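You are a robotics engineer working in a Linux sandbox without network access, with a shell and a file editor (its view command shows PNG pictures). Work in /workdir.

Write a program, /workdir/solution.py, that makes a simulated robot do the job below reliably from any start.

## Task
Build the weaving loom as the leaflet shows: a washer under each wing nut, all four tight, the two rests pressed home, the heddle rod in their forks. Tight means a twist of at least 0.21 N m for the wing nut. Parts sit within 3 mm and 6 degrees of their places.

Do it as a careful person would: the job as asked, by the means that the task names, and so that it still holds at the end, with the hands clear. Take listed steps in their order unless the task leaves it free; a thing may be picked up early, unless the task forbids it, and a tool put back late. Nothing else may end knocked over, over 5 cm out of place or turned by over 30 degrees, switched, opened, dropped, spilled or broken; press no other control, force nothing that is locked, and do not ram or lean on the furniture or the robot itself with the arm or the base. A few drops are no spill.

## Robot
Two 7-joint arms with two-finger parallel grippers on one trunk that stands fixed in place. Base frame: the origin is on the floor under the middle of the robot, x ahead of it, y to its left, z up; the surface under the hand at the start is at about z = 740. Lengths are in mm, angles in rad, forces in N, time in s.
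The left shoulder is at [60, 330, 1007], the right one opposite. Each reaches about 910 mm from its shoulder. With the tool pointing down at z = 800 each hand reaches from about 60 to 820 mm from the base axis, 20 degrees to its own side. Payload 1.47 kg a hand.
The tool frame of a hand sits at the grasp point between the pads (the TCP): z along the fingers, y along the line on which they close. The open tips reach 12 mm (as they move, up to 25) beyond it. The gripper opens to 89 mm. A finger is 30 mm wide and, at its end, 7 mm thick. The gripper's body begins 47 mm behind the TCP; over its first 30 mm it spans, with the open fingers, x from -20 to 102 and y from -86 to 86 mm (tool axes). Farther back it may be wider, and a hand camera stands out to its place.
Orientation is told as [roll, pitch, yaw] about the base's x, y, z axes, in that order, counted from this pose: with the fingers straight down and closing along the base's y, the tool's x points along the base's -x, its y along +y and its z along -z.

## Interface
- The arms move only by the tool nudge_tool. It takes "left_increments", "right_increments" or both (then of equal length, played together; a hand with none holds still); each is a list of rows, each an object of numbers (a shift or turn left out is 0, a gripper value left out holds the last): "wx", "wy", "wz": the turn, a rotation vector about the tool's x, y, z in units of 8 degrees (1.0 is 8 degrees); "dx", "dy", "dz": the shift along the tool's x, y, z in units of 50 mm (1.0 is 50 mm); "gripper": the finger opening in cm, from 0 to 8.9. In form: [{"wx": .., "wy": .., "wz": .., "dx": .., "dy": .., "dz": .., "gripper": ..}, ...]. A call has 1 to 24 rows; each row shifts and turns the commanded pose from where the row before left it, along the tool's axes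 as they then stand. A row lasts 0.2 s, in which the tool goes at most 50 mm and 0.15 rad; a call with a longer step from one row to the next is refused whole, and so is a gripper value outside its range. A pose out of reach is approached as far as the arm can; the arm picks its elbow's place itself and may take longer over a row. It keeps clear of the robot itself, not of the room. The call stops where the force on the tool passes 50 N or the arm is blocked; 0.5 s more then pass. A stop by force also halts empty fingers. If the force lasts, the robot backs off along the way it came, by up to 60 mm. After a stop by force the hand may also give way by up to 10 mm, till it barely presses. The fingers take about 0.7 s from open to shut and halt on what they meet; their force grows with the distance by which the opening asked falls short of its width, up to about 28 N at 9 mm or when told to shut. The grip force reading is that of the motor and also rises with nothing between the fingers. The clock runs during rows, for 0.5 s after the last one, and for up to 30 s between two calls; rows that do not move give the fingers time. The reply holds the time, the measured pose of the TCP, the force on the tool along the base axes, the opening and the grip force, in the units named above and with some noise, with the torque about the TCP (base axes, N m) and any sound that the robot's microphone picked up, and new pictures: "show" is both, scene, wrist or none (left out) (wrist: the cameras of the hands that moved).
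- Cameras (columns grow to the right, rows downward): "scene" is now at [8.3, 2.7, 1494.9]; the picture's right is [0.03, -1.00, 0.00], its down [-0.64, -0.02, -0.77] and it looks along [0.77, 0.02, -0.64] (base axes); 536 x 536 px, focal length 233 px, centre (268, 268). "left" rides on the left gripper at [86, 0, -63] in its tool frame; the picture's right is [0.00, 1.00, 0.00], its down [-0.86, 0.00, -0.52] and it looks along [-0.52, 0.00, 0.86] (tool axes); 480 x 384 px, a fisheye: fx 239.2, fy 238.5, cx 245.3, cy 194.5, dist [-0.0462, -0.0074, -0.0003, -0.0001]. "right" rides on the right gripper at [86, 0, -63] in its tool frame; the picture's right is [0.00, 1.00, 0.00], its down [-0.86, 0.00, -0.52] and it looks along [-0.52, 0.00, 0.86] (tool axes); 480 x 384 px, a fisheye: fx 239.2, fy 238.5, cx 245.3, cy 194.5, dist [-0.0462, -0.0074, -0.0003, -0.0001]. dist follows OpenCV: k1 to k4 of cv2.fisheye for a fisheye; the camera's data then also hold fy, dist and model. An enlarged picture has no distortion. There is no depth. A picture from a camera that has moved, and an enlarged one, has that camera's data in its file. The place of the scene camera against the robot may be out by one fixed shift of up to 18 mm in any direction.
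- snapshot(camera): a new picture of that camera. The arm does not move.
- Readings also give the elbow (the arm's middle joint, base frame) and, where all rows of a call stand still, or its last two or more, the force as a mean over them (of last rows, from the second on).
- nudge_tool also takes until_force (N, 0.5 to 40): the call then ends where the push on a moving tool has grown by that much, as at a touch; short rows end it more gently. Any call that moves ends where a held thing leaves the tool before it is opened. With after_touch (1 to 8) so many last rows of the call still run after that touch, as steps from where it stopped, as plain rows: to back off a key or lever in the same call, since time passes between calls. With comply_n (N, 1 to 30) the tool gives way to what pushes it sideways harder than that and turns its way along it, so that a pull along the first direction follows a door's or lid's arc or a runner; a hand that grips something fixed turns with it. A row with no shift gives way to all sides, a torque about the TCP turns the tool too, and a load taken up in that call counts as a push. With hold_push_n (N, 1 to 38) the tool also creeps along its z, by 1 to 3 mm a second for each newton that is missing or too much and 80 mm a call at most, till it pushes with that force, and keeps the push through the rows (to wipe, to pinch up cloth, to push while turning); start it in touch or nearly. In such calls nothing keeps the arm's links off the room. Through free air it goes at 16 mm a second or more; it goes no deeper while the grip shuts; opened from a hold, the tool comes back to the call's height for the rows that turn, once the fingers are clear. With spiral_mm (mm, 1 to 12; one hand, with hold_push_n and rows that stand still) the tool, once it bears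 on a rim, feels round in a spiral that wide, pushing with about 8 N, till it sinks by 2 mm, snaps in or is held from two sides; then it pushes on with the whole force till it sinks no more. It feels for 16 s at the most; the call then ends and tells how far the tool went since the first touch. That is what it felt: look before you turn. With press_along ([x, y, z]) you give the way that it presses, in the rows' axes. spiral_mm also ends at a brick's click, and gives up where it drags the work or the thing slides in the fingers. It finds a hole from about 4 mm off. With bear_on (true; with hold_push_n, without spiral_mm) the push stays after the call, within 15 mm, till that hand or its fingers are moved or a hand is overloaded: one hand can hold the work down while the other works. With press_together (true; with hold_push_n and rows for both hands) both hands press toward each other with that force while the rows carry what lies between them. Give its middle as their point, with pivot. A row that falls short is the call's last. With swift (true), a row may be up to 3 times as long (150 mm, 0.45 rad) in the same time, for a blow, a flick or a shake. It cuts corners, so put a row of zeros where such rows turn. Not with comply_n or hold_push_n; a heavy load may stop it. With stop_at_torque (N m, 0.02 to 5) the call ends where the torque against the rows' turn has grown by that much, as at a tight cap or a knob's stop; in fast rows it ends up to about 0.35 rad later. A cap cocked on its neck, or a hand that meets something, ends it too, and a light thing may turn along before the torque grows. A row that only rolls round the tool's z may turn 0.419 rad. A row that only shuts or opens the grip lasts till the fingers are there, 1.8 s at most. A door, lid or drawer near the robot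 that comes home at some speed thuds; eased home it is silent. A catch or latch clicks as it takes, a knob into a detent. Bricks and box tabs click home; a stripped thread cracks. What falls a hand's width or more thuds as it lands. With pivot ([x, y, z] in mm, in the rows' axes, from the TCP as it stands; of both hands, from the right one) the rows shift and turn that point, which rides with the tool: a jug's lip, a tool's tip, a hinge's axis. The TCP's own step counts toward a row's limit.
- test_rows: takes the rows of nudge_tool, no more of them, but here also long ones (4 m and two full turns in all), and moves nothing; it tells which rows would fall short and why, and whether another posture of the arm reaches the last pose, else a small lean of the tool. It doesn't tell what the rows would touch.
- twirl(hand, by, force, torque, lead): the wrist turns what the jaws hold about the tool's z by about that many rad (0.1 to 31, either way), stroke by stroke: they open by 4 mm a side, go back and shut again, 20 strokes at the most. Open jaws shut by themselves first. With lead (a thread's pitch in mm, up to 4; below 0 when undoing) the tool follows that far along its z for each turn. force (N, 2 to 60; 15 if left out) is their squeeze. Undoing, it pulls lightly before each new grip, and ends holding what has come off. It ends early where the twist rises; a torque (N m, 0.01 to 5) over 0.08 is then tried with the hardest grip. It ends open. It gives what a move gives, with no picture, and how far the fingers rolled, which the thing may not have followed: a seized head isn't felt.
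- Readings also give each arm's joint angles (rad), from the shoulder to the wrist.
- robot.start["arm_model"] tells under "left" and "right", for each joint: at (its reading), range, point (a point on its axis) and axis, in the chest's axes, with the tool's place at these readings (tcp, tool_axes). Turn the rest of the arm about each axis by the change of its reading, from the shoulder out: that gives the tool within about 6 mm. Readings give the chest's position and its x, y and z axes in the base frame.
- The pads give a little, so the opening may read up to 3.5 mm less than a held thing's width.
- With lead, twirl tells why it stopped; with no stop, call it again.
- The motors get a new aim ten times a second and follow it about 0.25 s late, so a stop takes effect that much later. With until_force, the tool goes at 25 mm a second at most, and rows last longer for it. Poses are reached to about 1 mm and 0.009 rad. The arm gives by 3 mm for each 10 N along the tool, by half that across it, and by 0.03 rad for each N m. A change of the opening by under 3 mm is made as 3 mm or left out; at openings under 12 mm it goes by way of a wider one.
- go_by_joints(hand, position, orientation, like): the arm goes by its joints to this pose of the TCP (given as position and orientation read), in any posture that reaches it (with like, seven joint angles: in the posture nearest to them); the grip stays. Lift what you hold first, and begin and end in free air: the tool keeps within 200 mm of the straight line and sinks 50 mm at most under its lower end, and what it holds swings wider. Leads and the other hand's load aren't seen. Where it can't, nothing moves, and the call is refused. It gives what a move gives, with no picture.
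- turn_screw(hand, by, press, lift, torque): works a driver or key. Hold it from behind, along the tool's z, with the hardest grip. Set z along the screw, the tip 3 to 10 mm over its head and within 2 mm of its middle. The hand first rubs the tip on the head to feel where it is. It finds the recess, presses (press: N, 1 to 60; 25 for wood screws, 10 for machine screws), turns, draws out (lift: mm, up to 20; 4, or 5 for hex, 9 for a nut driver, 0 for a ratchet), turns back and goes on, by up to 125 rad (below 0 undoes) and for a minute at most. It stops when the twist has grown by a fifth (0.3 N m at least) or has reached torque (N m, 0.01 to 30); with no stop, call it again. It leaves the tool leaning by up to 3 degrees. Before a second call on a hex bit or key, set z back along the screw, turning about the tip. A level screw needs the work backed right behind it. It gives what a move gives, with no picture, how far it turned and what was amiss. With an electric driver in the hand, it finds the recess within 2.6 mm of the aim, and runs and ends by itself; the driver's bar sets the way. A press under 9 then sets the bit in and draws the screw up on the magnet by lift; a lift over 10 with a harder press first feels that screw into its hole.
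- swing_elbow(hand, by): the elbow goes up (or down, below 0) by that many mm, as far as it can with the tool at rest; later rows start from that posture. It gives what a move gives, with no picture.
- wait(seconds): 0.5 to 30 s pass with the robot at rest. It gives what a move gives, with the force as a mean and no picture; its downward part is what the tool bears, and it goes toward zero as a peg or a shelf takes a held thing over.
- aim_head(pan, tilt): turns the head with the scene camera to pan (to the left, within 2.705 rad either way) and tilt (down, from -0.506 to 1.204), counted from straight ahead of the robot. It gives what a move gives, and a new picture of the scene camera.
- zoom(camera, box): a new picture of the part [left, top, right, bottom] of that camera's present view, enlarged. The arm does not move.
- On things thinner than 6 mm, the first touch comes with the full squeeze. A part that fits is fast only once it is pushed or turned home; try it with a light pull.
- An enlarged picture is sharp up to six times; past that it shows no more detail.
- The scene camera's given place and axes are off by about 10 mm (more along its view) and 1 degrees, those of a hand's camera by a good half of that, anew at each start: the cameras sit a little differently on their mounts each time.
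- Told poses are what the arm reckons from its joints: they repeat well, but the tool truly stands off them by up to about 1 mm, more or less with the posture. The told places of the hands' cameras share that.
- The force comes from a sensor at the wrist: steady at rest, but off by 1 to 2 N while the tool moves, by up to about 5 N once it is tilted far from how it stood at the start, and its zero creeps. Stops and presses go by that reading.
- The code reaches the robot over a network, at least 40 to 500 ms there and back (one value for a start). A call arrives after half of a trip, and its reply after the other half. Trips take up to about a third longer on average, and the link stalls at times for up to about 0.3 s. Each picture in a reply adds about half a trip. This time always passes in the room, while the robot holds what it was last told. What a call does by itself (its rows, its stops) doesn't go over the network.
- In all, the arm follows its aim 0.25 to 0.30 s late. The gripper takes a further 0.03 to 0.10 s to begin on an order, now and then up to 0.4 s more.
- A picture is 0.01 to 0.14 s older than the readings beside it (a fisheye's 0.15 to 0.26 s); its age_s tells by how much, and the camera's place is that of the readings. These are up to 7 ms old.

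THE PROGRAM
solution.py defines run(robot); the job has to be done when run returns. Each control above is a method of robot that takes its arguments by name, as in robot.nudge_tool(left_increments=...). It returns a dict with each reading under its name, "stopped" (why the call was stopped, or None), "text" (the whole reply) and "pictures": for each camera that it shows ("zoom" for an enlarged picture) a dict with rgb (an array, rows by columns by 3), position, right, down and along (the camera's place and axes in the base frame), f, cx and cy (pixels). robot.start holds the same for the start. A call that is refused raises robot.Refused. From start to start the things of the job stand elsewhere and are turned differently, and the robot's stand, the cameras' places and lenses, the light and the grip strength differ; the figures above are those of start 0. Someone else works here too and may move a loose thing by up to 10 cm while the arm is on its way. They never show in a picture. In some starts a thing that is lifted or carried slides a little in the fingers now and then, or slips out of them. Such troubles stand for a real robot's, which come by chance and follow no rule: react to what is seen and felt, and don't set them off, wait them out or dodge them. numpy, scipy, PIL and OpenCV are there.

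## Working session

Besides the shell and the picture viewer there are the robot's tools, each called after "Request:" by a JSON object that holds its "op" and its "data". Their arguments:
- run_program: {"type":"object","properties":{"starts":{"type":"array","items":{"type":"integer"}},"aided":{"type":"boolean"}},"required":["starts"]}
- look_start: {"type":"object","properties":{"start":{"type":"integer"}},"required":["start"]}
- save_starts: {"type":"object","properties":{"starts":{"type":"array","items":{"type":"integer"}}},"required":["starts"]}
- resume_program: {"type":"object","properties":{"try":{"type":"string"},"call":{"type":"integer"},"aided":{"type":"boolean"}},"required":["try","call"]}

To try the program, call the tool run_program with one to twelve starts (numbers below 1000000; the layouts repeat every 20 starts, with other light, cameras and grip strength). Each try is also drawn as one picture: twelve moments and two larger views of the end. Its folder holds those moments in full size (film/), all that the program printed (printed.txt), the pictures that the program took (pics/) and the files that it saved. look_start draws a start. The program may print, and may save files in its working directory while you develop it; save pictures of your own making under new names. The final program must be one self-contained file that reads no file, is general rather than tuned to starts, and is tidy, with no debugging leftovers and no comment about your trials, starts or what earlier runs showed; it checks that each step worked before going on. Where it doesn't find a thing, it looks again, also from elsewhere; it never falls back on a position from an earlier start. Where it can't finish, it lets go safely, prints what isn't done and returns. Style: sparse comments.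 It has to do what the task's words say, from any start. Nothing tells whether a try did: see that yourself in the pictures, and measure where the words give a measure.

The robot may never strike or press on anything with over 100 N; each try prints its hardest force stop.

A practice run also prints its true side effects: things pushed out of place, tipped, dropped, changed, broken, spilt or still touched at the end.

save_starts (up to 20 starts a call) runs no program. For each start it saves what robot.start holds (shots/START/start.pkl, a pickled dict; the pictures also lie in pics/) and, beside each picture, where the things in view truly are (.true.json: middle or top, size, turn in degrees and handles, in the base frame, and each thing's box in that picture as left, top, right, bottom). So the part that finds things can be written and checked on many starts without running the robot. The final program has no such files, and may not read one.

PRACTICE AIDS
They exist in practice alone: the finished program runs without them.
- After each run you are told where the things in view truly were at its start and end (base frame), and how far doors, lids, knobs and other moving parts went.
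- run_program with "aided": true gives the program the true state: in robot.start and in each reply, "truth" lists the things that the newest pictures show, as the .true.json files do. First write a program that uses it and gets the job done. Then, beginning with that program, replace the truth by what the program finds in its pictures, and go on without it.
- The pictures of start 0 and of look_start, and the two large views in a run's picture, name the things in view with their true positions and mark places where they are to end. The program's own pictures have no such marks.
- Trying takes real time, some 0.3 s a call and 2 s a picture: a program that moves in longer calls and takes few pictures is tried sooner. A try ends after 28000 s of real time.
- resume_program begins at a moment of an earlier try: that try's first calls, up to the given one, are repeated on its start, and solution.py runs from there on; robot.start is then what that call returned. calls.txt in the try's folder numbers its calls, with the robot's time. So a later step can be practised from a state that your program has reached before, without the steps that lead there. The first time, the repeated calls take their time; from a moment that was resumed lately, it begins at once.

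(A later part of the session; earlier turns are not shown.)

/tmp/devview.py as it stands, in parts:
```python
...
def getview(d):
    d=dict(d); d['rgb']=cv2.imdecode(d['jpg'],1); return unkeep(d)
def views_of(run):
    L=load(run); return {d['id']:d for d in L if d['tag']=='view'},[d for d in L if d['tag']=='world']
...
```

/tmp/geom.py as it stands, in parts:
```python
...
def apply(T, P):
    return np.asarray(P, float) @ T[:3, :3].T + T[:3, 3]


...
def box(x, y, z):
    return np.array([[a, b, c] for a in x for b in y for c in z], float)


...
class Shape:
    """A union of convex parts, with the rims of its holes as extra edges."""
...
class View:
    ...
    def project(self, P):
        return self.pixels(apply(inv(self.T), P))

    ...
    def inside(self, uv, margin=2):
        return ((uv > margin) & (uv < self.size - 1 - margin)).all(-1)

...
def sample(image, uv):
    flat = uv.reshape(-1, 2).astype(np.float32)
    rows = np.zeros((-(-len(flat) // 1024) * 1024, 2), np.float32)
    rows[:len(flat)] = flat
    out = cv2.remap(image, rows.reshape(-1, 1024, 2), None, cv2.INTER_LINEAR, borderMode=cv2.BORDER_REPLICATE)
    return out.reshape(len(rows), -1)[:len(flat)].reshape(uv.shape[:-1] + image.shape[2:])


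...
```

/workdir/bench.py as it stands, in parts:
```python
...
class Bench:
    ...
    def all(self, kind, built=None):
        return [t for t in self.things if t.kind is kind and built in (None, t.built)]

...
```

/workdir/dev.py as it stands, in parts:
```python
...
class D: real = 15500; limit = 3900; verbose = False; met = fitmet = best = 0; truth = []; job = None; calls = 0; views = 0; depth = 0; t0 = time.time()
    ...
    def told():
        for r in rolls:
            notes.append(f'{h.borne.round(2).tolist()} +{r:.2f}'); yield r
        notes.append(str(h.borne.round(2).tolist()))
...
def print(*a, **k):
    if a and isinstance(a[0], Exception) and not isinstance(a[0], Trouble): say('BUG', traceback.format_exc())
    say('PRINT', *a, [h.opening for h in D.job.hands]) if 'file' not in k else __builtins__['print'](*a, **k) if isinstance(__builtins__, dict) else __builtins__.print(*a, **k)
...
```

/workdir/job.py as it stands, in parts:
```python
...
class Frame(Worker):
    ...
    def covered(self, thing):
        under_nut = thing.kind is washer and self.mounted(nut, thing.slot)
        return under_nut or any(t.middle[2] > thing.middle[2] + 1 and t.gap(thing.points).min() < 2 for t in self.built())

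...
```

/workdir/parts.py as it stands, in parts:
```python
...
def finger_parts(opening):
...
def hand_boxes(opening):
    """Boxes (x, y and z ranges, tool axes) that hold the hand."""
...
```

View /workdir/tmp/v.png

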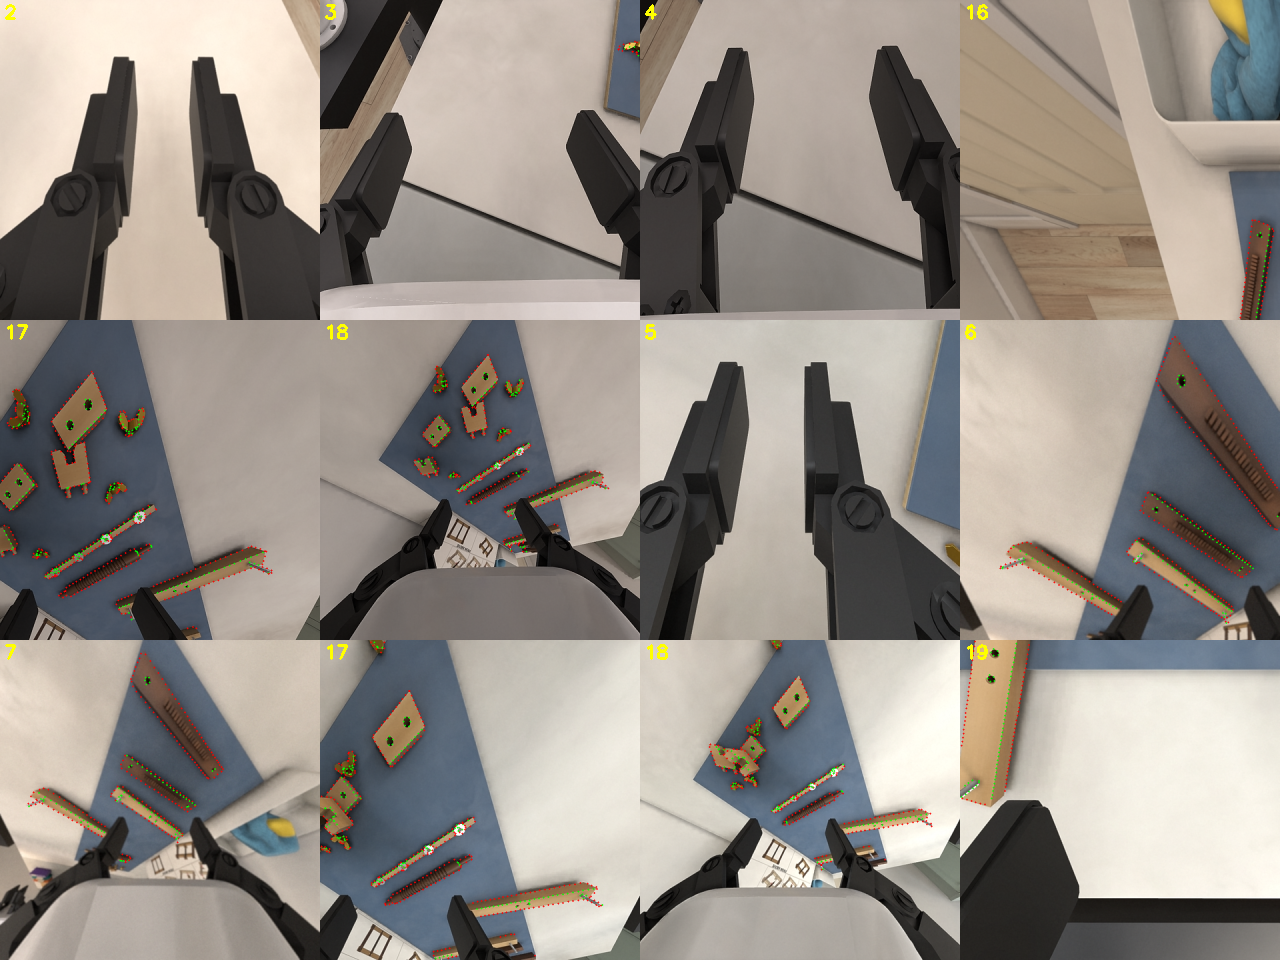

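```bash
cd /workdir && cat > t_tab.py <<'EOF'
from devview import *
for s in (261,263,266,268,274,278):
    V,W=views_of(f'runs/029_start{s}'); w=[x for x in W if x['why']=='stock'][0]; B=w['world'][0][1]; out=[]
    for i in range(6,28):
        v=getview(V[i]); fix=w['fix'][V[i]['hand']][0]; v.T=v.told@fix
        for y in range(-500,501,100):
            P=apply(B,np.c_[np.arange(-500,-400,0.5),np.full(200,y),np.full(200,-9)]); uv=v.project(P)
            if v.inside(uv).all() and not covered(v,[(Shape(finger_parts(89)+[box(*b) for b in hand_boxes(89)[[0,2,7,10]]]),V[i]['tool'])],uv,5).any():
                g=sample(v.smooth,uv).mean(-1); k=np.argmax(g[4:]-g[:-4]); out.append((y,-500+(k+2)*0.5))
    print(s,B[:2,3].round(),sorted(out))
EOF
python3 t_tab.py; sed -n '/^class Shape/,/^class View/p' geom.py | head -90; sed -n '/^def edge_points/,/^def fit/p' geom.py
```

```text
261 [639. 172.] [(-500, np.float64(-446.0)), (-500, np.float64(-445.0)), (-400, np.float64(-446.5)), (-400, np.float64(-445.5)), (-400, np.float64(-443.5)), (-300, np.float64(-443.5)), (-200, np.float64(-443.5)), (-200, np.float64(-443.5)), (-100, np.float64(-443.5)), (100, np.float64(-444.5)), (200, np.float64(-443.5)), (300, np.float64(-443.0)), (400, np.float64(-442.0)), (500, np.float64(-446.5)), (500, np.float64(-446.0))]
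263 [690. 170.] [(-500, np.float64(-466.0)), (-400, np.float64(-445.5)), (-400, np.float64(-445.5)), (-300, np.float64(-462.0)), (-200, np.float64(-443.0)), (-200, np.float64(-442.5)), (-100, np.float64(-462.0)), (100, np.float64(-465.5)), (200, np.float64(-465.5)), (200, np.float64(-465.0)), (300, np.float64(-443.5)), (400, np.float64(-444.0)), (400, np.float64(-443.5)), (500, np.float64(-440.5)), (500, np.float64(-440.5))]
266 [640.  70.] [(-400, np.float64(-441.5)), (-300, np.float64(-441.5)), (-200, np.float64(-442.0)), (-200, np.float64(-441.5)), (-100, np.float64(-442.0)), (0, np.float64(-429.5)), (100, np.float64(-442.5)), (200, np.float64(-442.5)), (300, np.float64(-442.0)), (400, np.float64(-442.0)), (500, np.float64(-484.0)), (500, np.float64(-484.0)), (500, np.float64(-440.5))]
268 [639.  19.] [(-500, np.float64(-445.0)), (-400, np.float64(-443.5)), (-300, np.float64(-443.5)), (-200, np.float64(-444.0)), (-200, np.float64(-444.0)), (-100, np.float64(-444.0)), (100, np.float64(-444.0)), (200, np.float64(-443.5)), (200, np.float64(-443.5)), (300, np.float64(-443.0)), (400, np.float64(-443.5)), (400, np.float64(-443.0))]
274 [638. -29.] [(-400, np.float64(-441.0)), (-300, np.float64(-441.5)), (-200, np.float64(-441.5)), (-100, np.float64(-441.5)), (100, np.float64(-441.0)), (200, np.float64(-441.5)), (300, np.float64(-441.0)), (400, np.float64(-441.0))]
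278 [690. 119.] [(-500, np.float64(-482.5)), (-500, np.float64(-482.5)), (-400, np.float64(-461.5)), (-300, np.float64(-461.5)), (-200, np.float64(-442.5)), (-200, np.float64(-442.5)), (-100, np.float64(-461.5)), (100, np.float64(-462.5)), (200, np.float64(-462.5)), (300, np.float64(-463.5)), (400, np.float64(-446.0))]
class Shape:
    """A union of convex parts, with the rims of its holes as extra edges."""

    def __init__(self, parts, rims=(), tint=None, only=None):
        self.tint, self.only = tint, only
        self.parts = [np.asarray(p, float) for p in parts]
        self.planes, edges, n1, n2, owner = [], [], [], [], []
        first = 0
        for k, p in enumerate(self.parts):
            hull = ConvexHull(p)
            eq = hull.equations
            self.planes.append(eq[np.unique(eq.round(5), axis=0, return_index=True)[1]])
            for f, (tri, near) in enumerate(zip(hull.simplices, hull.neighbors)):
                for c, g in enumerate(near):
                    if g > f and eq[f, :3] @ eq[g, :3] < 0.9999:
                        edges.append(first + np.delete(tri, c))
                        n1.append(eq[f, :3]), n2.append(eq[g, :3]), owner.append(k)
            first += len(p)
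        for pts, normal in rims:
            for i in range(len(pts)):
                edges.append([first + i, first + (i + 1) % len(pts)])
                n1.append(normal), n2.append(normal), owner.append(-1)
            first += len(pts)
        self.V = np.vstack(self.parts + [pts for pts, _ in rims])
        self.E, self.owner = np.array(edges), np.array(owner)
        self.n1, self.n2 = np.array(n1, float), np.array(n2, float)
        self.sharp = ((self.n1 * self.n2).sum(1) < 0.8) | (self.owner < 0)
        self.centres = np.array([p.mean(0) for p in self.parts] + [np.zeros(3)])
        self.radii = np.array([np.linalg.norm(p - p.mean(0), axis=1).max() for p in self.parts])

    def blocks(self, eye, P, reach=1.0, grow=-0.03):
        """Which of the lines from eye to P, cut off at that share of their length, pass through it."""
        hit, towards = np.zeros(len(P), bool), self.centres[:-1] - eye
        close = (towards ** 2).sum(1) - (unit(P - eye) @ towards.T) ** 2 < (self.radii + 2 * abs(grow)) ** 2
        for k in np.flatnonzero(close.any(0)):
            eq, rays = self.planes[k], close[:, k]
            start = eq[:, :3] @ eye + eq[:, 3] - grow
            rate = (P[rays] - eye) @ eq[:, :3].T
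            t = -start / np.where(np.abs(rate) < 1e-9, 1e-9, rate)
            enter = np.where(rate < 0, t, 0).max(1)
            leave = np.where(rate >= 0, t, reach).min(1)
            hit[rays] |= enter < np.minimum(leave, reach)
        return hit

    def surface(self, spacing):
        """Points on its sharp edges and over its faces."""
        rng, points = np.random.default_rng(0), [self.V]
        for a, b in self.V[self.E[self.sharp]]:
            points.append(np.linspace(a, b, int(np.linalg.norm(b - a) / spacing * 2) + 2))
        for part in self.parts:
            corners = part[ConvexHull(part).simplices]
            area = np.linalg.norm(np.cross(corners[:, 1] - corners[:, 0], corners[:, 2] - corners[:, 0]), axis=1) / 2
            faces = rng.choice(len(area), int(area.sum() / spacing ** 2), p=area / area.sum())
            points.append(np.einsum('ni,nij->nj', rng.dirichlet([1, 1, 1], len(faces)), corners[faces]))
        return np.vstack(points)

    def gap(self, P):
        """A lower bound on the distance of each point from it; below 0 inside."""
        return np.min([(P @ eq[:, :3].T + eq[:, 3]).max(1) for eq in self.planes], 0)


class View:
def edge_points(view, shape, T, step=5.0, creases=True):
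    """Points on the edges of the shape that the view shows: edge, share along it, picture normal, on the outline."""
    eye = apply(inv(T), view.T[:3, 3])
    A, B = shape.V[shape.E[:, 0]], shape.V[shape.E[:, 1]]
    to_eye = unit(eye - A)
    f1, f2 = (shape.n1 * to_eye).sum(1), (shape.n2 * to_eye).sum(1)
    border = (f1 > 0) != (f2 > 0)
    crease = shape.sharp & (np.minimum(f1, f2) > 0.2) & ((shape.owner < 0) | creases)
    e = np.flatnonzero(border | crease)
    length = np.linalg.norm(view.project(apply(T, A[e])) - view.project(apply(T, B[e])), axis=1)
    count = np.minimum(length, 1500) / step
    marks = np.cumsum(count)
    at = np.arange(0.5, marks[-1]) if len(e) else np.zeros(0)
    k = np.searchsorted(marks, at)
    e, t = e[k], 1 - (marks[k] - at) / count[k]
    P = A[e] + t[:, None] * (B[e] - A[e])
    raised = P + (shape.owner[e] < 0)[:, None] * shape.n1[e]
    keep = view.sees(apply(T, P))
    keep[keep] = ~shape.blocks(eye, raised[keep])
    e, t, P = e[keep], t[keep], P[keep]
    uv = view.project(apply(T, P))
    along = unit(view.project(apply(T, P + 0.1 * unit(B[e] - A[e]))) - uv)
    normal = np.stack([along[:, 1], -along[:, 0]], 1)
    outward = view.project(apply(T, P + 0.1 * unit(P - shape.centres[shape.owner[e]]))) - uv
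    normal *= np.where((normal * outward).sum(1) < 0, -1, 1)[:, None]
    outline = border[e] & ~shape.blocks(eye, P, reach=3.0)
    keep = np.ones(len(P), bool) if shape.only is None else shape.only(P, outline)
    return e[keep], t[keep], P[keep], uv[keep], normal[keep], outline[keep]


def find_edges(view, uv, normal, outline, reach, tint=None):
    """The offset along each normal to the picture's edge, and that edge's weight."""
    s = np.arange(-reach - 1.5, reach + 1.51, 0.5)
    along = np.stack([-normal[:, 1], normal[:, 0]], 1)
    at = uv[:, None, None] + s[None, :, None, None] * normal[:, None, None] \
        + np.array([-1.5, 0, 1.5])[None, None, :, None] * along[:, None, None]
    colour = sample(view.smooth, at).mean(2)
    slope = np.linalg.norm(colour[:, 2:] - colour[:, :-2], axis=2)
    score = slope / (colour[:, 1:-1].mean(2) + 40)
    if tint is not None:
        level = tint(colour)
        fall = np.pad(level[:, :-4] - level[:, 4:], ((0, 0), (1, 1)), 'edge')
        score = np.where(outline[:, None], score * np.clip(fall / 0.15, 0.02, 1), score)
    s = s[1:-1]
    peak = (slope[:, 1:-1] >= slope[:, :-2]) & (slope[:, 1:-1] > slope[:, 2:])
    best = (np.sqrt(score[:, 1:-1]) * peak * np.exp(-0.5 * (s[1:-1] / reach) ** 2)).argmax(1) + 1
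    i = np.arange(len(uv))
    a, b, c = slope[i, best - 1], slope[i, best], slope[i, best + 1]
    shift = np.clip(0.25 * (a - c) / np.minimum(a - 2 * b + c, -1e-6), -0.5, 0.5)
    weight = np.clip((score[i, best] - 0.02) / 0.1, 0, 1) * peak[i, best - 1]
    return s[best] + shift, weight


def warm(c):
    return np.log((c[..., 0] + 8) / (c[..., 2] + 8))


def dark(c):
    return -np.log(c.mean(-1) + 8)


def nudged(T, x):
    """T shifted by x[:3] (mm) and turned about its own origin by x[3:6] (0.01 rad), both in the outer axes."""
    return frame(turn(np.asarray(x[3:6]) / 100) @ T[:3, :3], T[:3, 3] + x[:3])


def fit(place, spread, reach, step=4.0, rounds=6, tinted=1.0):
```

```bash
cd /workdir; ls; wc -l geom.py parts.py see.py bench.py hand.py plan.py work.py job.py dev.py prog.py; cat mk.sh build.sh
```

```text
__pycache__
bak_r1
bak_r2
base.py
bench.py
build.sh
cal1.py
cal2.py
cal3.py
cal4.py
cal5.py
dev.py
devfit.py
devview.py
dry.py
ed.py
ev
fing.py
fit_nut.py
fit_rest.py
geom.py
hand.py
job.py
kin.py
lf
lg
mk.sh
mont.py
old
old26
parts.py
pics
plan.py
prog.py
prog_r.py
prog_w.py
prog_x.py
prog_y.py
runs
see.py
shots
showlog.py
solution.py
start0
t_257.py
t_arm.py
t_aud.py
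t_aud2.py
t_board.py
t_board2.py
t_cal.py
t_clasp.py
t_col.py
t_d.py
t_det.py
t_gauge.py
t_held.py
t_loc.py
t_mos.py
t_near.py
t_nut.py
t_pin.py
t_plan.py
t_prof.py
t_ref.py
t_refit.py
t_reg.py
t_rest.sh
t_roll.py
t_room.py
t_route.py
t_shear.py
t_show.py
t_sight.py
t_st.py
t_tab.py
t_way.py
tmp
work.py
   333 geom.py
   120 parts.py
   139 see.py
   243 bench.py
   344 hand.py
   299 plan.py
   341 work.py
   611 job.py
   174 dev.py
    26 prog.py
  2630 total
#!/bin/bash
./build.sh geom.py parts.py see.py bench.py hand.py plan.py work.py job.py dev.py ${1:-prog.py} && python3 -m py_compile solution.py && (python3 -m pyflakes solution.py 2>/dev/null | grep -v 'redefinition\|imported but' | head)
#!/bin/bash
# usage: build.sh files...  -> solution.py
cat "$@" | grep -v '^from \(geom\|work\|bench\|parts\|hand\|see\|job\|plan\) import' > solution.py
```

```bash
cd /workdir; cat geom.py parts.py hand.py
```

```text
from copy import copy
import numpy as np
import cv2
from scipy.spatial import ConvexHull
from scipy.spatial.transform import Rotation as Rot

X, Y, UP = np.eye(3)


class Trouble(Exception):
    pass


class Lost(Trouble):
    pass


class Refusal(Trouble):
    pass


MISHAPS = Trouble, ValueError, IndexError, cv2.error


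def unit(v):
    v = np.asarray(v, float)
    return v / (np.linalg.norm(v, axis=-1, keepdims=True) + 1e-12)


def turn(vec):
    return Rot.from_rotvec(vec).as_matrix()


def rz(a):
    return turn([0, 0, a])


def yaw_of(T):
    return np.arctan2(T[1, 0], T[0, 0])


def heading(along):
    """Level axes with x that way."""
    return rz(np.arctan2(along[1], along[0]))


def angle_of(R):
    return np.arccos(np.clip((np.trace(R) - 1) / 2, -1, 1))


def frame(R=None, p=(0, 0, 0)):
    T = np.eye(4)
    if R is not None:
        T[:3, :3] = R
    T[:3, 3] = p
    return T


def shifted(T, by):
    return frame(T[:3, :3], T[:3, 3] + by)


def inv(T):
    return frame(T[:3, :3].T, -T[:3, :3].T @ T[:3, 3])


def apply(T, P):
    return np.asarray(P, float) @ T[:3, :3].T + T[:3, 3]


def wrap(a, period=2 * np.pi):
    return (a + period / 2) % period - period / 2


def box(x, y, z):
    return np.array([[a, b, c] for a in x for b in y for c in z], float)


def ring(r, z, x=0.0, y=0.0, n=32):
    a = np.arange(n) * 2 * np.pi / n
    return np.stack([x + r * np.cos(a), y + r * np.sin(a), np.full(n, float(z))], 1)


def lathe(profile, x=0.0, y=0.0, n=32):
    return np.vstack([ring(r, z, x, y, n) for r, z in profile])


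def prism(outline_xz, half_y):
    return np.array([[x, s * half_y, z] for x, z in outline_xz for s in (-1, 1)], float)


class Shape:
    """A union of convex parts, with the rims of its holes as extra edges."""

    def __init__(self, parts, rims=(), tint=None, only=None):
        self.tint, self.only = tint, only
        self.parts = [np.asarray(p, float) for p in parts]
        self.planes, edges, n1, n2, owner = [], [], [], [], []
        first = 0
        for k, p in enumerate(self.parts):
            hull = ConvexHull(p)
            eq = hull.equations
            self.planes.append(eq[np.unique(eq.round(5), axis=0, return_index=True)[1]])
            for f, (tri, near) in enumerate(zip(hull.simplices, hull.neighbors)):
                for c, g in enumerate(near):
                    if g > f and eq[f, :3] @ eq[g, :3] < 0.9999:
                        edges.append(first + np.delete(tri, c))
                        n1.append(eq[f, :3]), n2.append(eq[g, :3]), owner.append(k)
            first += len(p)
        for pts, normal in rims:
            for i in range(len(pts)):
                edges.append([first + i, first + (i + 1) % len(pts)])
                n1.append(normal), n2.append(normal), owner.append(-1)
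            first += len(pts)
        self.V = np.vstack(self.parts + [pts for pts, _ in rims])
        self.E, self.owner = np.array(edges), np.array(owner)
        self.n1, self.n2 = np.array(n1, float), np.array(n2, float)
        self.sharp = ((self.n1 * self.n2).sum(1) < 0.8) | (self.owner < 0)
        self.centres = np.array([p.mean(0) for p in self.parts] + [np.zeros(3)])
        self.radii = np.array([np.linalg.norm(p - p.mean(0), axis=1).max() for p in self.parts])

    def blocks(self, eye, P, reach=1.0, grow=-0.03):
        """Which of the lines from eye to P, cut off at that share of their length, pass through it."""
        hit, towards = np.zeros(len(P), bool), self.centres[:-1] - eye
        close = (towards ** 2).sum(1) - (unit(P - eye) @ towards.T) ** 2 < (self.radii + 2 * abs(grow)) ** 2
        for k in np.flatnonzero(close.any(0)):
            eq, rays = self.planes[k], close[:, k]
            start = eq[:, :3] @ eye + eq[:, 3] - grow
            rate = (P[rays] - eye) @ eq[:, :3].T
            t = -start / np.where(np.abs(rate) < 1e-9, 1e-9, rate)
            enter = np.where(rate < 0, t, 0).max(1)
            leave = np.where(rate >= 0, t, reach).min(1)
            hit[rays] |= enter < np.minimum(leave, reach)
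        return hit

    def surface(self, spacing):
        """Points on its sharp edges and over its faces."""
        rng, points = np.random.default_rng(0), [self.V]
        for a, b in self.V[self.E[self.sharp]]:
            points.append(np.linspace(a, b, int(np.linalg.norm(b - a) / spacing * 2) + 2))
        for part in self.parts:
            corners = part[ConvexHull(part).simplices]
            area = np.linalg.norm(np.cross(corners[:, 1] - corners[:, 0], corners[:, 2] - corners[:, 0]), axis=1) / 2
            faces = rng.choice(len(area), int(area.sum() / spacing ** 2), p=area / area.sum())
            points.append(np.einsum('ni,nij->nj', rng.dirichlet([1, 1, 1], len(faces)), corners[faces]))
        return np.vstack(points)

    def gap(self, P):
        """A lower bound on the distance of each point from it; below 0 inside."""
        return np.min([(P @ eq[:, :3].T + eq[:, 3]).max(1) for eq in self.planes], 0)


class View:
    """A picture with its camera; fix is the camera's true pose in its told frame."""

    def __init__(self, pic, fix=np.eye(4), cast=(0, 0)):
        self.rgb, self.cast = np.asarray(pic['rgb']), cast
        axes = np.stack([pic['right'], pic['down'], pic['along']], 1)
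        self.told = frame(Rot.from_matrix(axes).as_matrix(), pic['position'])
        self.T = self.told @ fix
        self.f = np.array([pic['f'], pic.get('fy', pic['f'])])
        self.c = np.array([pic['cx'], pic['cy']]) - 0.5
        self.k = np.asarray(pic['dist']) if pic.get('model') == 'fisheye' else None
        self.size = np.array(self.rgb.shape[1::-1])
        self.smooth = cv2.GaussianBlur(self.rgb.astype(np.float32), (0, 0), 0.8)
        self.hidden_by, self.margin = [], 1.5

    def behind(self, things):
        """The same view, told that these things may hide others."""
        view = copy(self)
        view.hidden_by = self.hidden_by + [(t.kind.shape, t.T) for t in things]
        return view

    def hues(self, uv):
        """Red over green and green over blue at these pixels, as logarithms, less those of the board."""
        return -np.diff(np.log(sample(self.smooth, uv) + 6), axis=-1) - self.cast

    def bend(self, t):
        return t * (1 + sum(k * t ** (2 * i + 2) for i, k in enumerate(self.k)))

    def pixels(self, Q):
        if self.k is None:
            return self.c + self.f * Q[..., :2] / np.maximum(Q[..., 2:], 1e-3)
        r = np.linalg.norm(Q[..., :2], axis=-1, keepdims=True) + 1e-9
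        return self.c + self.f * Q[..., :2] / r * self.bend(np.minimum(np.arctan2(r, Q[..., 2:]), 1.5))

    def project(self, P):
        return self.pixels(apply(inv(self.T), P))

    def rays(self, uv):
        q = (np.asarray(uv, float) - self.c) / self.f
        if self.k is not None:
            r = np.linalg.norm(q, axis=-1, keepdims=True) + 1e-9
            t = np.linspace(0, 1.5, 300)
            q = q / r * np.tan(np.interp(r, self.bend(t), t))
        return unit(np.concatenate([q, np.ones_like(q[..., :1])], -1)) @ self.T[:3, :3].T

    def on_plane(self, uv, z):
        d = self.rays(uv)
        return self.T[:3, 3] + d * (z - self.T[2, 3]) / np.minimum(d[..., 2:], -1e-3)

    def inside(self, uv, margin=2):
        return ((uv > margin) & (uv < self.size - 1 - margin)).all(-1)

    def sees(self, P):
        ok, eye = self.inside(self.project(P)), self.T[:3, 3]
        for k, (shape, T) in enumerate(self.hidden_by):
            back, ends = inv(T), P[ok] + 3 * (k > 0) * unit(eye - P[ok])
            ok[ok] = ~shape.blocks(apply(back, eye), apply(back, ends), grow=self.margin)
        return ok

    def scale(self, P):
        """Pixels per mm at P."""
        q = apply(inv(self.T), P)
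        return self.f[0] / (q[2] if self.k is None else np.linalg.norm(q))


def sample(image, uv):
    flat = uv.reshape(-1, 2).astype(np.float32)
    rows = np.zeros((-(-len(flat) // 1024) * 1024, 2), np.float32)
    rows[:len(flat)] = flat
    out = cv2.remap(image, rows.reshape(-1, 1024, 2), None, cv2.INTER_LINEAR, borderMode=cv2.BORDER_REPLICATE)
    return out.reshape(len(rows), -1)[:len(flat)].reshape(uv.shape[:-1] + image.shape[2:])


def edge_points(view, shape, T, step=5.0, creases=True):
    """Points on the edges of the shape that the view shows: edge, share along it, picture normal, on the outline."""
    eye = apply(inv(T), view.T[:3, 3])
    A, B = shape.V[shape.E[:, 0]], shape.V[shape.E[:, 1]]
    to_eye = unit(eye - A)
    f1, f2 = (shape.n1 * to_eye).sum(1), (shape.n2 * to_eye).sum(1)
    border = (f1 > 0) != (f2 > 0)
    crease = shape.sharp & (np.minimum(f1, f2) > 0.2) & ((shape.owner < 0) | creases)
    e = np.flatnonzero(border | crease)
    length = np.linalg.norm(view.project(apply(T, A[e])) - view.project(apply(T, B[e])), axis=1)
    count = np.minimum(length, 1500) / step
    marks = np.cumsum(count)
    at = np.arange(0.5, marks[-1]) if len(e) else np.zeros(0)
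    k = np.searchsorted(marks, at)
    e, t = e[k], 1 - (marks[k] - at) / count[k]
    P = A[e] + t[:, None] * (B[e] - A[e])
    raised = P + (shape.owner[e] < 0)[:, None] * shape.n1[e]
    keep = view.sees(apply(T, P))
    keep[keep] = ~shape.blocks(eye, raised[keep])
    e, t, P = e[keep], t[keep], P[keep]
    uv = view.project(apply(T, P))
    along = unit(view.project(apply(T, P + 0.1 * unit(B[e] - A[e]))) - uv)
    normal = np.stack([along[:, 1], -along[:, 0]], 1)
    outward = view.project(apply(T, P + 0.1 * unit(P - shape.centres[shape.owner[e]]))) - uv
    normal *= np.where((normal * outward).sum(1) < 0, -1, 1)[:, None]
    outline = border[e] & ~shape.blocks(eye, P, reach=3.0)
    keep = np.ones(len(P), bool) if shape.only is None else shape.only(P, outline)
    return e[keep], t[keep], P[keep], uv[keep], normal[keep], outline[keep]


def find_edges(view, uv, normal, outline, reach, tint=None):
    """The offset along each normal to the picture's edge, and that edge's weight."""
    s = np.arange(-reach - 1.5, reach + 1.51, 0.5)
    along = np.stack([-normal[:, 1], normal[:, 0]], 1)
    at = uv[:, None, None] + s[None, :, None, None] * normal[:, None, None] \
        + np.array([-1.5, 0, 1.5])[None, None, :, None] * along[:, None, None]
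    colour = sample(view.smooth, at).mean(2)
    slope = np.linalg.norm(colour[:, 2:] - colour[:, :-2], axis=2)
    score = slope / (colour[:, 1:-1].mean(2) + 40)
    if tint is not None:
        level = tint(colour)
        fall = np.pad(level[:, :-4] - level[:, 4:], ((0, 0), (1, 1)), 'edge')
        score = np.where(outline[:, None], score * np.clip(fall / 0.15, 0.02, 1), score)
    s = s[1:-1]
    peak = (slope[:, 1:-1] >= slope[:, :-2]) & (slope[:, 1:-1] > slope[:, 2:])
    best = (np.sqrt(score[:, 1:-1]) * peak * np.exp(-0.5 * (s[1:-1] / reach) ** 2)).argmax(1) + 1
    i = np.arange(len(uv))
    a, b, c = slope[i, best - 1], slope[i, best], slope[i, best + 1]
    shift = np.clip(0.25 * (a - c) / np.minimum(a - 2 * b + c, -1e-6), -0.5, 0.5)
    weight = np.clip((score[i, best] - 0.02) / 0.1, 0, 1) * peak[i, best - 1]
    return s[best] + shift, weight


def warm(c):
    return np.log((c[..., 0] + 8) / (c[..., 2] + 8))


def dark(c):
    return -np.log(c.mean(-1) + 8)


def nudged(T, x):
    """T shifted by x[:3] (mm) and turned about its own origin by x[3:6] (0.01 rad), both in the outer axes."""
    return frame(turn(np.asarray(x[3:6]) / 100) @ T[:3, :3], T[:3, 3] + x[:3])


def fit(place, spread, reach, step=4.0, rounds=6, tinted=1.0):
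    """Fits x, which starts at 0 with that spread, so that the shapes of place(x) meet the pictures' edges.

    place(x) lists (view, shape, pose); tinted is the share of the rounds that heed the shapes' colours.
    Returns x and the share of the edges that were met.
    """
    spread = np.maximum(np.asarray(spread, float), 1e-4)
    x = np.zeros(len(spread))
    met = 0.0
    for done in np.minimum(np.arange(rounds) / max(rounds - 2, 1), 1):
        found, total = [], 0.0
        for k, (view, shape, T) in enumerate(place(x)):
            P, uv, normal, outline = edge_points(view, shape, T, step)[2:]
            if len(P) < 4:
                continue
            wide = np.clip(reach * view.scale(apply(T, P.mean(0))), 2, 70) ** (1 - done) * 2 ** done
            offset, weight = find_edges(view, uv, normal, outline, wide, shape.tint if done < 1.01 * tinted else None)
            share = np.where(outline, 1.0, 0.5)
            found.append((k, P, uv + offset[:, None] * normal, normal, weight * share, np.full(len(P), wide / 4)))
            total += share.sum()
        if not found:
            return x, 0.0
        weight, width = (np.concatenate([f[i] for f in found]) for i in (4, 5))

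        def misses(x):
            items = place(x)
            return np.concatenate([((items[k][0].project(apply(items[k][2], P)) - at) * normal).sum(1)
                                   for k, P, at, normal, _, _ in found])

        r, x0 = misses(x), x.copy()
        J = np.stack([(misses(x + 1e-2 * e) - r) / 1e-2 for e in np.eye(len(x))], 1)
        for _ in range(6):
            now = r + J @ (x - x0)
            w = weight / (1 + (now / width) ** 2) / (3 * width) ** 2
            x = x - np.linalg.solve(J.T @ (w[:, None] * J) + np.diag(spread ** -2), J.T @ (w * now) + x / spread ** 2)
        met = (np.minimum(3 * weight, 1) * np.where(weight > 0, 1, 0) * (np.abs(r + J @ (x - x0)) < 1.3)).sum() / len(weight)
    return x, met


def refine(views, shape, T, spread, reach, **how):
    x, met = fit(lambda x: [(v, shape, nudged(T, x)) for v in views], spread, reach, **how)
    return nudged(T, x), met
from geom import *

TABLE_Z, BOARD_Z = 740.0, 749.0
QUARTER, HALF = frame(rz(np.pi / 2)), frame(rz(np.pi))


def tip_depth(opening):
    """How far the finger tips reach beyond the TCP."""
    return np.sqrt(55 ** 2 - (opening / 2 - 8.94) ** 2) - 29.6


def finger_parts(opening):
    def plate(half, end, radius, y0, y1):
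        arc = np.linspace(0, np.pi / 2, 5)
        edge = [(s * (half - radius + radius * np.cos(t)), radius * (np.sin(t) - 1) - end) for s in (-1, 1) for t in arc]
        return np.array([[x, y, z] for x, z in edge + [(-half, -38.4), (half, -38.4)] for y in (y0, y1)])

    one = [plate(15.92, 0, 3.84, 2.05, 6.94), plate(14.47, 1.37, 2.26, 0, 2.05), plate(7.83, 7.93, 5.84, 6.94, 13.96)]
    return [(p + [0, opening / 2, tip_depth(opening)]) * [1, s, 1] for p in one for s in (1, -1)]


def finger_shape(opening):
    return Shape(finger_parts(opening), tint=dark, only=lambda P, outline: outline & (P[:, 2] > tip_depth(opening) - 32))


def hand_boxes(opening):
    """Boxes (x, y and z ranges, tool axes) that hold the hand."""
    half, tip = opening / 2, tip_depth(opening)
    boxes = [((-21, 38), (-48, 48), (-75, -47)), ((-38, 38), (-48, 48), (-150, -75)),
             ((-20, 20), (-46 - 0.45 * opening, 46 + 0.45 * opening), (-80, -42)),
             ((70, 104), (-17, 17), (-88, -47)), ((20, 86), (-8, 8), (-110, -62))]
    for s in (1, -1):
        for x, y, z in ((16, (half, half + 7), (tip - 39, tip)), (8, (half + 7, half + 14), (tip - 39, tip - 8)),
< truncated lines 367-496 >
...                  wrist + 260 * back, top, top + 60 * z, top + 120 * z]
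        return np.array(centres), np.array([48, 48, 55, 55, 55, 48, 45, 45.0])

    def slack(self, T):
        """How much farther the arm could stretch at this pose."""
        z = T[..., :3, 2]
        d = T[..., :3, 3] + z * self.wrist[2] - self.shoulder
        along = (d * z).sum(-1)
        return self.span - np.hypot(along, np.sqrt((d * d).sum(-1) - along ** 2) - np.hypot(*self.wrist[:2]))

    def solve(self, goal, q, liked=None, rounds=50):
        q = np.array(q, float)
        for i in range(rounds):
            T, points, axes = self.forward(q)
            e = np.r_[(goal[:3, 3] - T[:3, 3]) / 300, Rot.from_matrix(goal[:3, :3] @ T[:3, :3].T).as_rotvec()]
            settling = liked is not None and i < rounds // 2
            if not settling and np.linalg.norm(e) < 1e-3:
                return q
            J = np.vstack([np.cross(axes, T[:3, 3] - points).T / 300, axes.T])
            back = J.T @ np.linalg.inv(J @ J.T + 5e-4 * np.eye(6))
            d = back @ e
            if settling:
                d += 0.3 * (np.eye(7) - back @ J) @ (liked - q)
            q = np.clip(q + d / max(1, np.abs(d).max() / 0.4), self.range[:, 0] + 0.05, self.range[:, 1] - 0.05)
        return None

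    def ease(self, q):
        """Above 0 where the joints have room, and the wrist and elbow stay clear of the table and the trunk."""
        elbow, wrist = self.forward(q)[1][[3, 5]]
        return min(250 * (np.minimum(q - self.range[:, 0], self.range[:, 1] - q).min() - 0.22), wrist[2] - TABLE_Z - 100,
                   elbow[2] - TABLE_Z - 250, np.hypot(*elbow[:2]) - 220, np.hypot(*wrist[:2]) - 260, wrist[0] - 150)

    def posture(self, goal, ease=0):
        """Joint angles near the pose with at least that ease, or None."""
        key = (ease, *np.r_[goal[:3, 3] / 20, goal[:3, 0] * 12, goal[:3, 2] * 12].round())
        if self.slack(goal) < 5:
            return None
        if key not in self.solved:
            found = (self.solve(goal, seed, LIKED) for seed in SEEDS)
            self.solved[key] = next((q for q in found if q is not None and self.ease(q) > ease), None)
        return self.solved[key]


class Hand:
    def __init__(self, robot, state, name):
        self.robot, self.state, self.name = robot, state, name
        self.side = 1 if name == 'left' else -1
        self.arm = Arm(state['arm_model'][name], state['chest position'])
        self.lens = View(state['pictures'][name])
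        self.mount = inv(self.pose) @ self.lens.told
        self.fix, self.cast = np.eye(4), np.zeros(2)
        self.aim, self.rested = self.pose, True
        self.load, self.grasp = None, None
        self.in_air, self.snaps = self.felt, 0

    def reading(self, what):
        return np.array(self.state[f'{self.name}_{what}'], float)

    @property
    def pose(self):
        return frame(Rot.from_euler('xyz', self.reading('orientation')).as_matrix() @ DOWN, self.reading('position'))

    @property
    def opening(self):
        return float(self.reading('gripper_width'))

    @property
    def joints(self):
        return self.reading('joint angles')

    @property
    def felt(self):
        """The force on the tool, and the twist against a screw's tightening."""
        return np.r_[self.reading('wrist_force'), self.reading('ft_torque')[2]]

    @property
    def borne(self):
        return self.felt - self.in_air

    @property
    def winding(self):
        """The last joint's angle, counted so that it falls as a screw is tightened."""
        return -self.joints[6] * np.sign(self.arm.axis[6] @ self.arm.tool[:3, 2])

    def call(self, control, **args):
        """Tells why the move ended early, if it did."""
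        try:
            reply = getattr(self.robot, control)(**args)
        except self.robot.Refused as refusal:
            self.aim = self.pose
            raise Refusal(str(refusal))
        self.state.update(reply)
        off = inv(self.aim) @ self.pose
        give = np.linalg.norm(self.reading('wrist_force'))
        if reply['stopped'] or np.linalg.norm(off[:3, 3]) > 2.5 + 0.4 * give or angle_of(off[:3, :3]) > 0.025 + 0.002 * give:
            self.aim = self.pose
        self.rested = False
        self.snaps += 'snap' in reply['text'].partition('heard')[2]
        if self.load:
            self.load.T = self.pose @ self.grasp
            if 'left the tool' in (reply['stopped'] or ''):
                name, self.load = self.load.kind.name, None
                raise Lost(f'a {name} has slipped out of the hand')
        return reply['stopped'] or ('the arm leant on something' if 'leant on' in reply['text'] else None)

    def way(self, start, goal, step):
        """Poses along a straight line, turning evenly."""
        spin = Rot.from_matrix(goal[:3, :3] @ start[:3, :3].T).as_rotvec()
        shift = goal[:3, 3] - start[:3, 3]
        n = int(np.ceil(max(np.linalg.norm(shift) / step, np.linalg.norm(spin) / 0.14, 1e-3)))
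        return [frame(turn(spin * s) @ start[:3, :3], start[:3, 3] + shift * s) for s in np.arange(1, n + 1) / n]

    def follow(self, poses, pause=0, openings=None, **how):
        """Plays the poses, then that many still rows, with openings by row; tells why the hand stopped, if it did."""
        poses = poses + poses[-1:] * pause
        for first in range(0, len(poses), 24):
            rows = []
            for i, T in enumerate(poses[first:first + 24], first):
                d = inv(self.aim) @ T
                values = np.r_[d[:3, 3] / 50, Rot.from_matrix(d[:3, :3]).as_rotvec() / np.radians(8)].round(6)
                rows.append({k: float(v) for k, v in zip(('dx', 'dy', 'dz', 'wx', 'wy', 'wz'), values) if v})
                if i in (openings or {}):
                    rows[-1]['gripper'] = float(np.clip(openings[i], 0, 89)) / 10
                rows[-1] = rows[-1] or {'dz': 0.0}
                self.aim = T
            stopped = self.call('nudge_tool', **{f'{self.name}_increments': rows}, **how)
            if stopped:
                return stopped
        self.rested = pause > 1
        return None

    def move(self, *goals, step=40.0, **how):
        poses = [self.aim]
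        for goal in goals:
            poses += self.way(poses[-1], goal, step)
        return self.follow(poses[1:], **how)

    def shift(self, by, **how):
        return self.move(shifted(self.aim, by), **how)

    def rolled(self, angle, step=0.41, about=(0, 0, 0)):
        """The poses of a turn about the tool's own axis, or one beside it."""
        n, centre = int(np.ceil(abs(angle) / step + 1e-6)), frame(p=about)
        return [self.aim @ centre @ frame(rz(angle * s)) @ inv(centre) for s in np.arange(1, n + 1) / n]

    def wound(self, angle, step=0.41):
        return self.rolled(self.winding - angle, step)

    def settle(self, goal, within=0.35, lever=30.0):
        """Works off what the joints leave short of the pose."""
        for _ in range(4):
            off = goal[:3, :3] @ self.pose[:3, :3].T
            miss = goal[:3, 3] - self.pose[:3, 3]
            if max(np.linalg.norm(miss[:2]), abs(miss[2]) / 2, lever * angle_of(off)) < within:
                break
            self.move(frame(off @ self.aim[:3, :3], self.aim[:3, 3] + miss), pause=1)

    def wring(self, push, rolls):
        """Presses straight down with that force while it turns by these angles, and then eases off."""
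        arm = (self.pose[:3, 3] - self.arm.shoulder) * [1, 1, 0] / 640
        give = np.diag([0.3, 0.3, 0.72 * arm @ arm]) + 0.27 * (np.outer(arm, UP) + np.outer(UP, arm))
        sunk = np.zeros(3)
        for roll in chain((0, 0), rolls):
            miss = self.borne[:3] - push * UP
            shift = give @ miss / max(1, np.abs(miss).max() / 14)
            self.insist(self.move(shifted(self.aim, shift) @ frame(rz(roll)), step=4, pause=1))
            sunk += shift
        twist = self.borne[3]
        self.move(shifted(self.aim, -sunk) @ frame(rz(-0.06 * twist)), step=5)
        self.aim = self.pose
        return twist

    def grip(self, opening):
        stopped = self.follow([self.aim], openings={0: opening})
        self.rested = True
        return stopped

    def rest(self):
        if not self.rested:
            self.follow([self.aim])
            self.rested = True

    def above(self, T, height):
        """The pose so much higher, drawn in as far as the arm's reach asks."""
        T = lifted(T, height)
        while self.arm.slack(T) < 6:
            T = shifted(T, 2 * unit((self.arm.shoulder - T[:3, 3]) * [1, 1, 0.2]))
        return T

    def outline(self):
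        """The corners of the hand and its load, in tool axes."""
        corners = [box(*b) for b in hand_boxes(self.opening)]
        return np.vstack(corners + ([apply(self.grasp, self.load.kind.shape.V)] if self.load else []))

    def route(self, a, b, wall, depth=3):
        """Postures by which the joints go from a to b in nearly straight legs, high enough and short of the wall."""
        outline, path, low, far = self.outline(), [], [], []
        for q in np.linspace(a, b, 13):
            T, (centres, radii) = self.arm.forward(q)[0], self.arm.balls(q)
            swept = apply(T, outline)
            path.append(T)
            low.append(SWING_Z - min(swept[:, 2].min(), (centres[:, 2] - radii).min()))
            far.append(max(swept[:, 0].max(), (centres[:, 0] + radii).max()) - wall + 15)
        line = np.array(path)[:, :3, 3] - path[0][:3, 3]
        stray = np.linalg.norm(line - np.linspace(0, line[-1], 13), axis=1).max()
        if depth == 0 or (stray < 140 and max(low) < max(low[0], low[-1], 10) + 8 and max(far) < max(far[0], far[-1], -2) + 2
                          and line[:, 2].min() > min(line[-1, 2], 0) - 30):
            return [b]
        middle = self.arm.solve(self.above(shifted(path[6], -max(max(far) + 10, 0) * X), max(max(low), 0)), (a + b) / 2)
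        middle = (a + b) / 2 if middle is None else middle
        return self.route(a, middle, wall, depth - 1) + self.route(middle, b, wall, depth - 1)

    def swing(self, posture, wall):
        for q in self.route(self.joints, posture, wall):
            self.aim = T = self.arm.forward(q)[0]
            stopped = self.call('go_by_joints', hand=self.name, position=T[:3, 3].tolist(), like=q.tolist(),
                                orientation=Rot.from_matrix(T[:3, :3] @ DOWN).as_euler('xyz').tolist())
            self.aim = self.pose
            self.insist(stopped)

    def travel(self, goal, wall=np.inf, opening=None):
        """Goes up, over by the joints, and down to the pose, keeping on this side of the wall."""
        like = next((q for q in (self.arm.posture(goal, ease) for ease in (0, -40)) if q is not None), None)
        if like is None:
            raise Trouble(f'the {self.name} hand cannot reach {goal[:3, 3].round()}')
        off = inv(self.aim) @ goal
        if np.linalg.norm(off[:3, 3]) > 50 or angle_of(off[:3, :3]) > 0.35 or np.abs(like - self.joints).max() > 0.5:
            start, end = (self.above(T, max(SWING_Z - apply(T, self.outline())[:, 2].min(), 0)) for T in (self.aim, goal))
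            if start[2, 3] > self.aim[2, 3] + 5:
                self.insist(self.move(start, step=30))
            exact = self.arm.solve(end, like)
            like = like if exact is None else exact
            try:
                self.swing(like, wall)
            except Refusal:
                self.insist(self.move(self.above(self.aim, 60)))
                self.swing(self.arm.posture(frame(pointing(0), [450, 300 * self.side, 960])), wall)
                self.swing(like, wall)
        self.insist(self.move(goal, step=30, pause=2, openings=None if opening is None else {0: opening}))

    def insist(self, stopped):
        if stopped:
            raise Trouble(f'the {self.name} hand was stopped: {stopped}')

    def view(self, picture):
        view = View(picture, self.fix, self.cast)
        view.tool = view.told @ inv(self.mount)
        body = [box(*b) for b in hand_boxes(self.opening)[[0, 2, 7, 10]]]
        view.hidden_by = [(Shape(finger_parts(self.opening) + body), view.tool)]
        view.margin = 0.3 if self.opening < 5 else 1.5
        return view

    def zoom(self, left, top, right, bottom):
        self.rest()
        self.in_air = self.felt
        reply = self.robot.zoom(camera=self.name, box=[int(left), int(top), int(right), int(bottom)])
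        return self.view(reply['pictures']['zoom'])

    def look(self, points, margin=8.0):
        """An enlarged picture that holds these points with a margin in mm."""
        self.rest()
        self.lens.T = self.pose @ self.mount @ self.fix
        points = np.reshape(points, (-1, 3))
        uv = self.lens.project(points)
        half = np.clip(np.ptp(uv, axis=0).max() / 2 + margin * self.lens.scale(points.mean(0)), 36, 150)
        centre = np.clip((uv.min(0) + uv.max(0)) / 2, half, self.lens.size - half)
        return self.zoom(*(centre - half), *(centre + half))

    def eye_pose(self, target, yaw, height):
        """The upright pose that has the camera so high over the target."""
        R = pointing(yaw)
        return frame(R, target + height * UP - R @ self.mount[:3, 3])

    def study_fingers(self):
        """Finds how the camera sits on its mount from the outlines of the fingers."""
        self.travel(frame(pointing(-self.side * 1.9, 0.85), [370, 400 * self.side, 890]))
        self.fingers = []
        for opening, area in ((89, (120, 134, 370, 384)), (50, (150, 194, 340, 384)), (20, (160, 200, 330, 370))):
            self.grip(opening)
            view = self.zoom(*area)
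            view.hidden_by = []
            self.fingers.append((view, finger_shape(self.opening)))
        tries = []
        for x, y in ((0, 0), (6, 0), (-6, 0), (0, 7), (0, -7)):
            tries.append(self.fit_mount(frame(p=[x, y, 0]), 9))
            if tries[-1][-1] > 0.9:
                break
        self.fix = self.fit_mount(max(tries, key=lambda found: found[-1])[0], 1)[0]

    def fit_mount(self, fix, reach, stands=(), board=np.eye(4)):
        """The camera's mount and the board's pose that best suit the fingers and these sets of views."""
        def place(x):
            to_told = inv(nudged(fix, x))
            items = [(v, shape, v.T @ to_told @ inv(self.mount)) for v, shape in self.fingers]
            for k, views in enumerate(stands):
                error = nudged(views[0].tool, x[9 + 6 * k:]) @ inv(views[0].tool)
                seen = to_told @ inv(views[0].told) @ error @ nudged(board, np.r_[x[6:8], 0, 0, 0, x[8]])
                items += [(v, shape, v.T @ seen) for v in views for shape in (BOARD, FIXTURES)]
            return items

        x, met = fit(place, [8, 8, 8, 1, 1, 1, 8, 8, 2] + [0.5, 0.5, 0.7, 0.12, 0.12, 0.12] * len(stands), reach, rounds=7)
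        return nudged(fix, x), nudged(board, np.r_[x[6:8], 0, 0, 0, x[8]]), met
```

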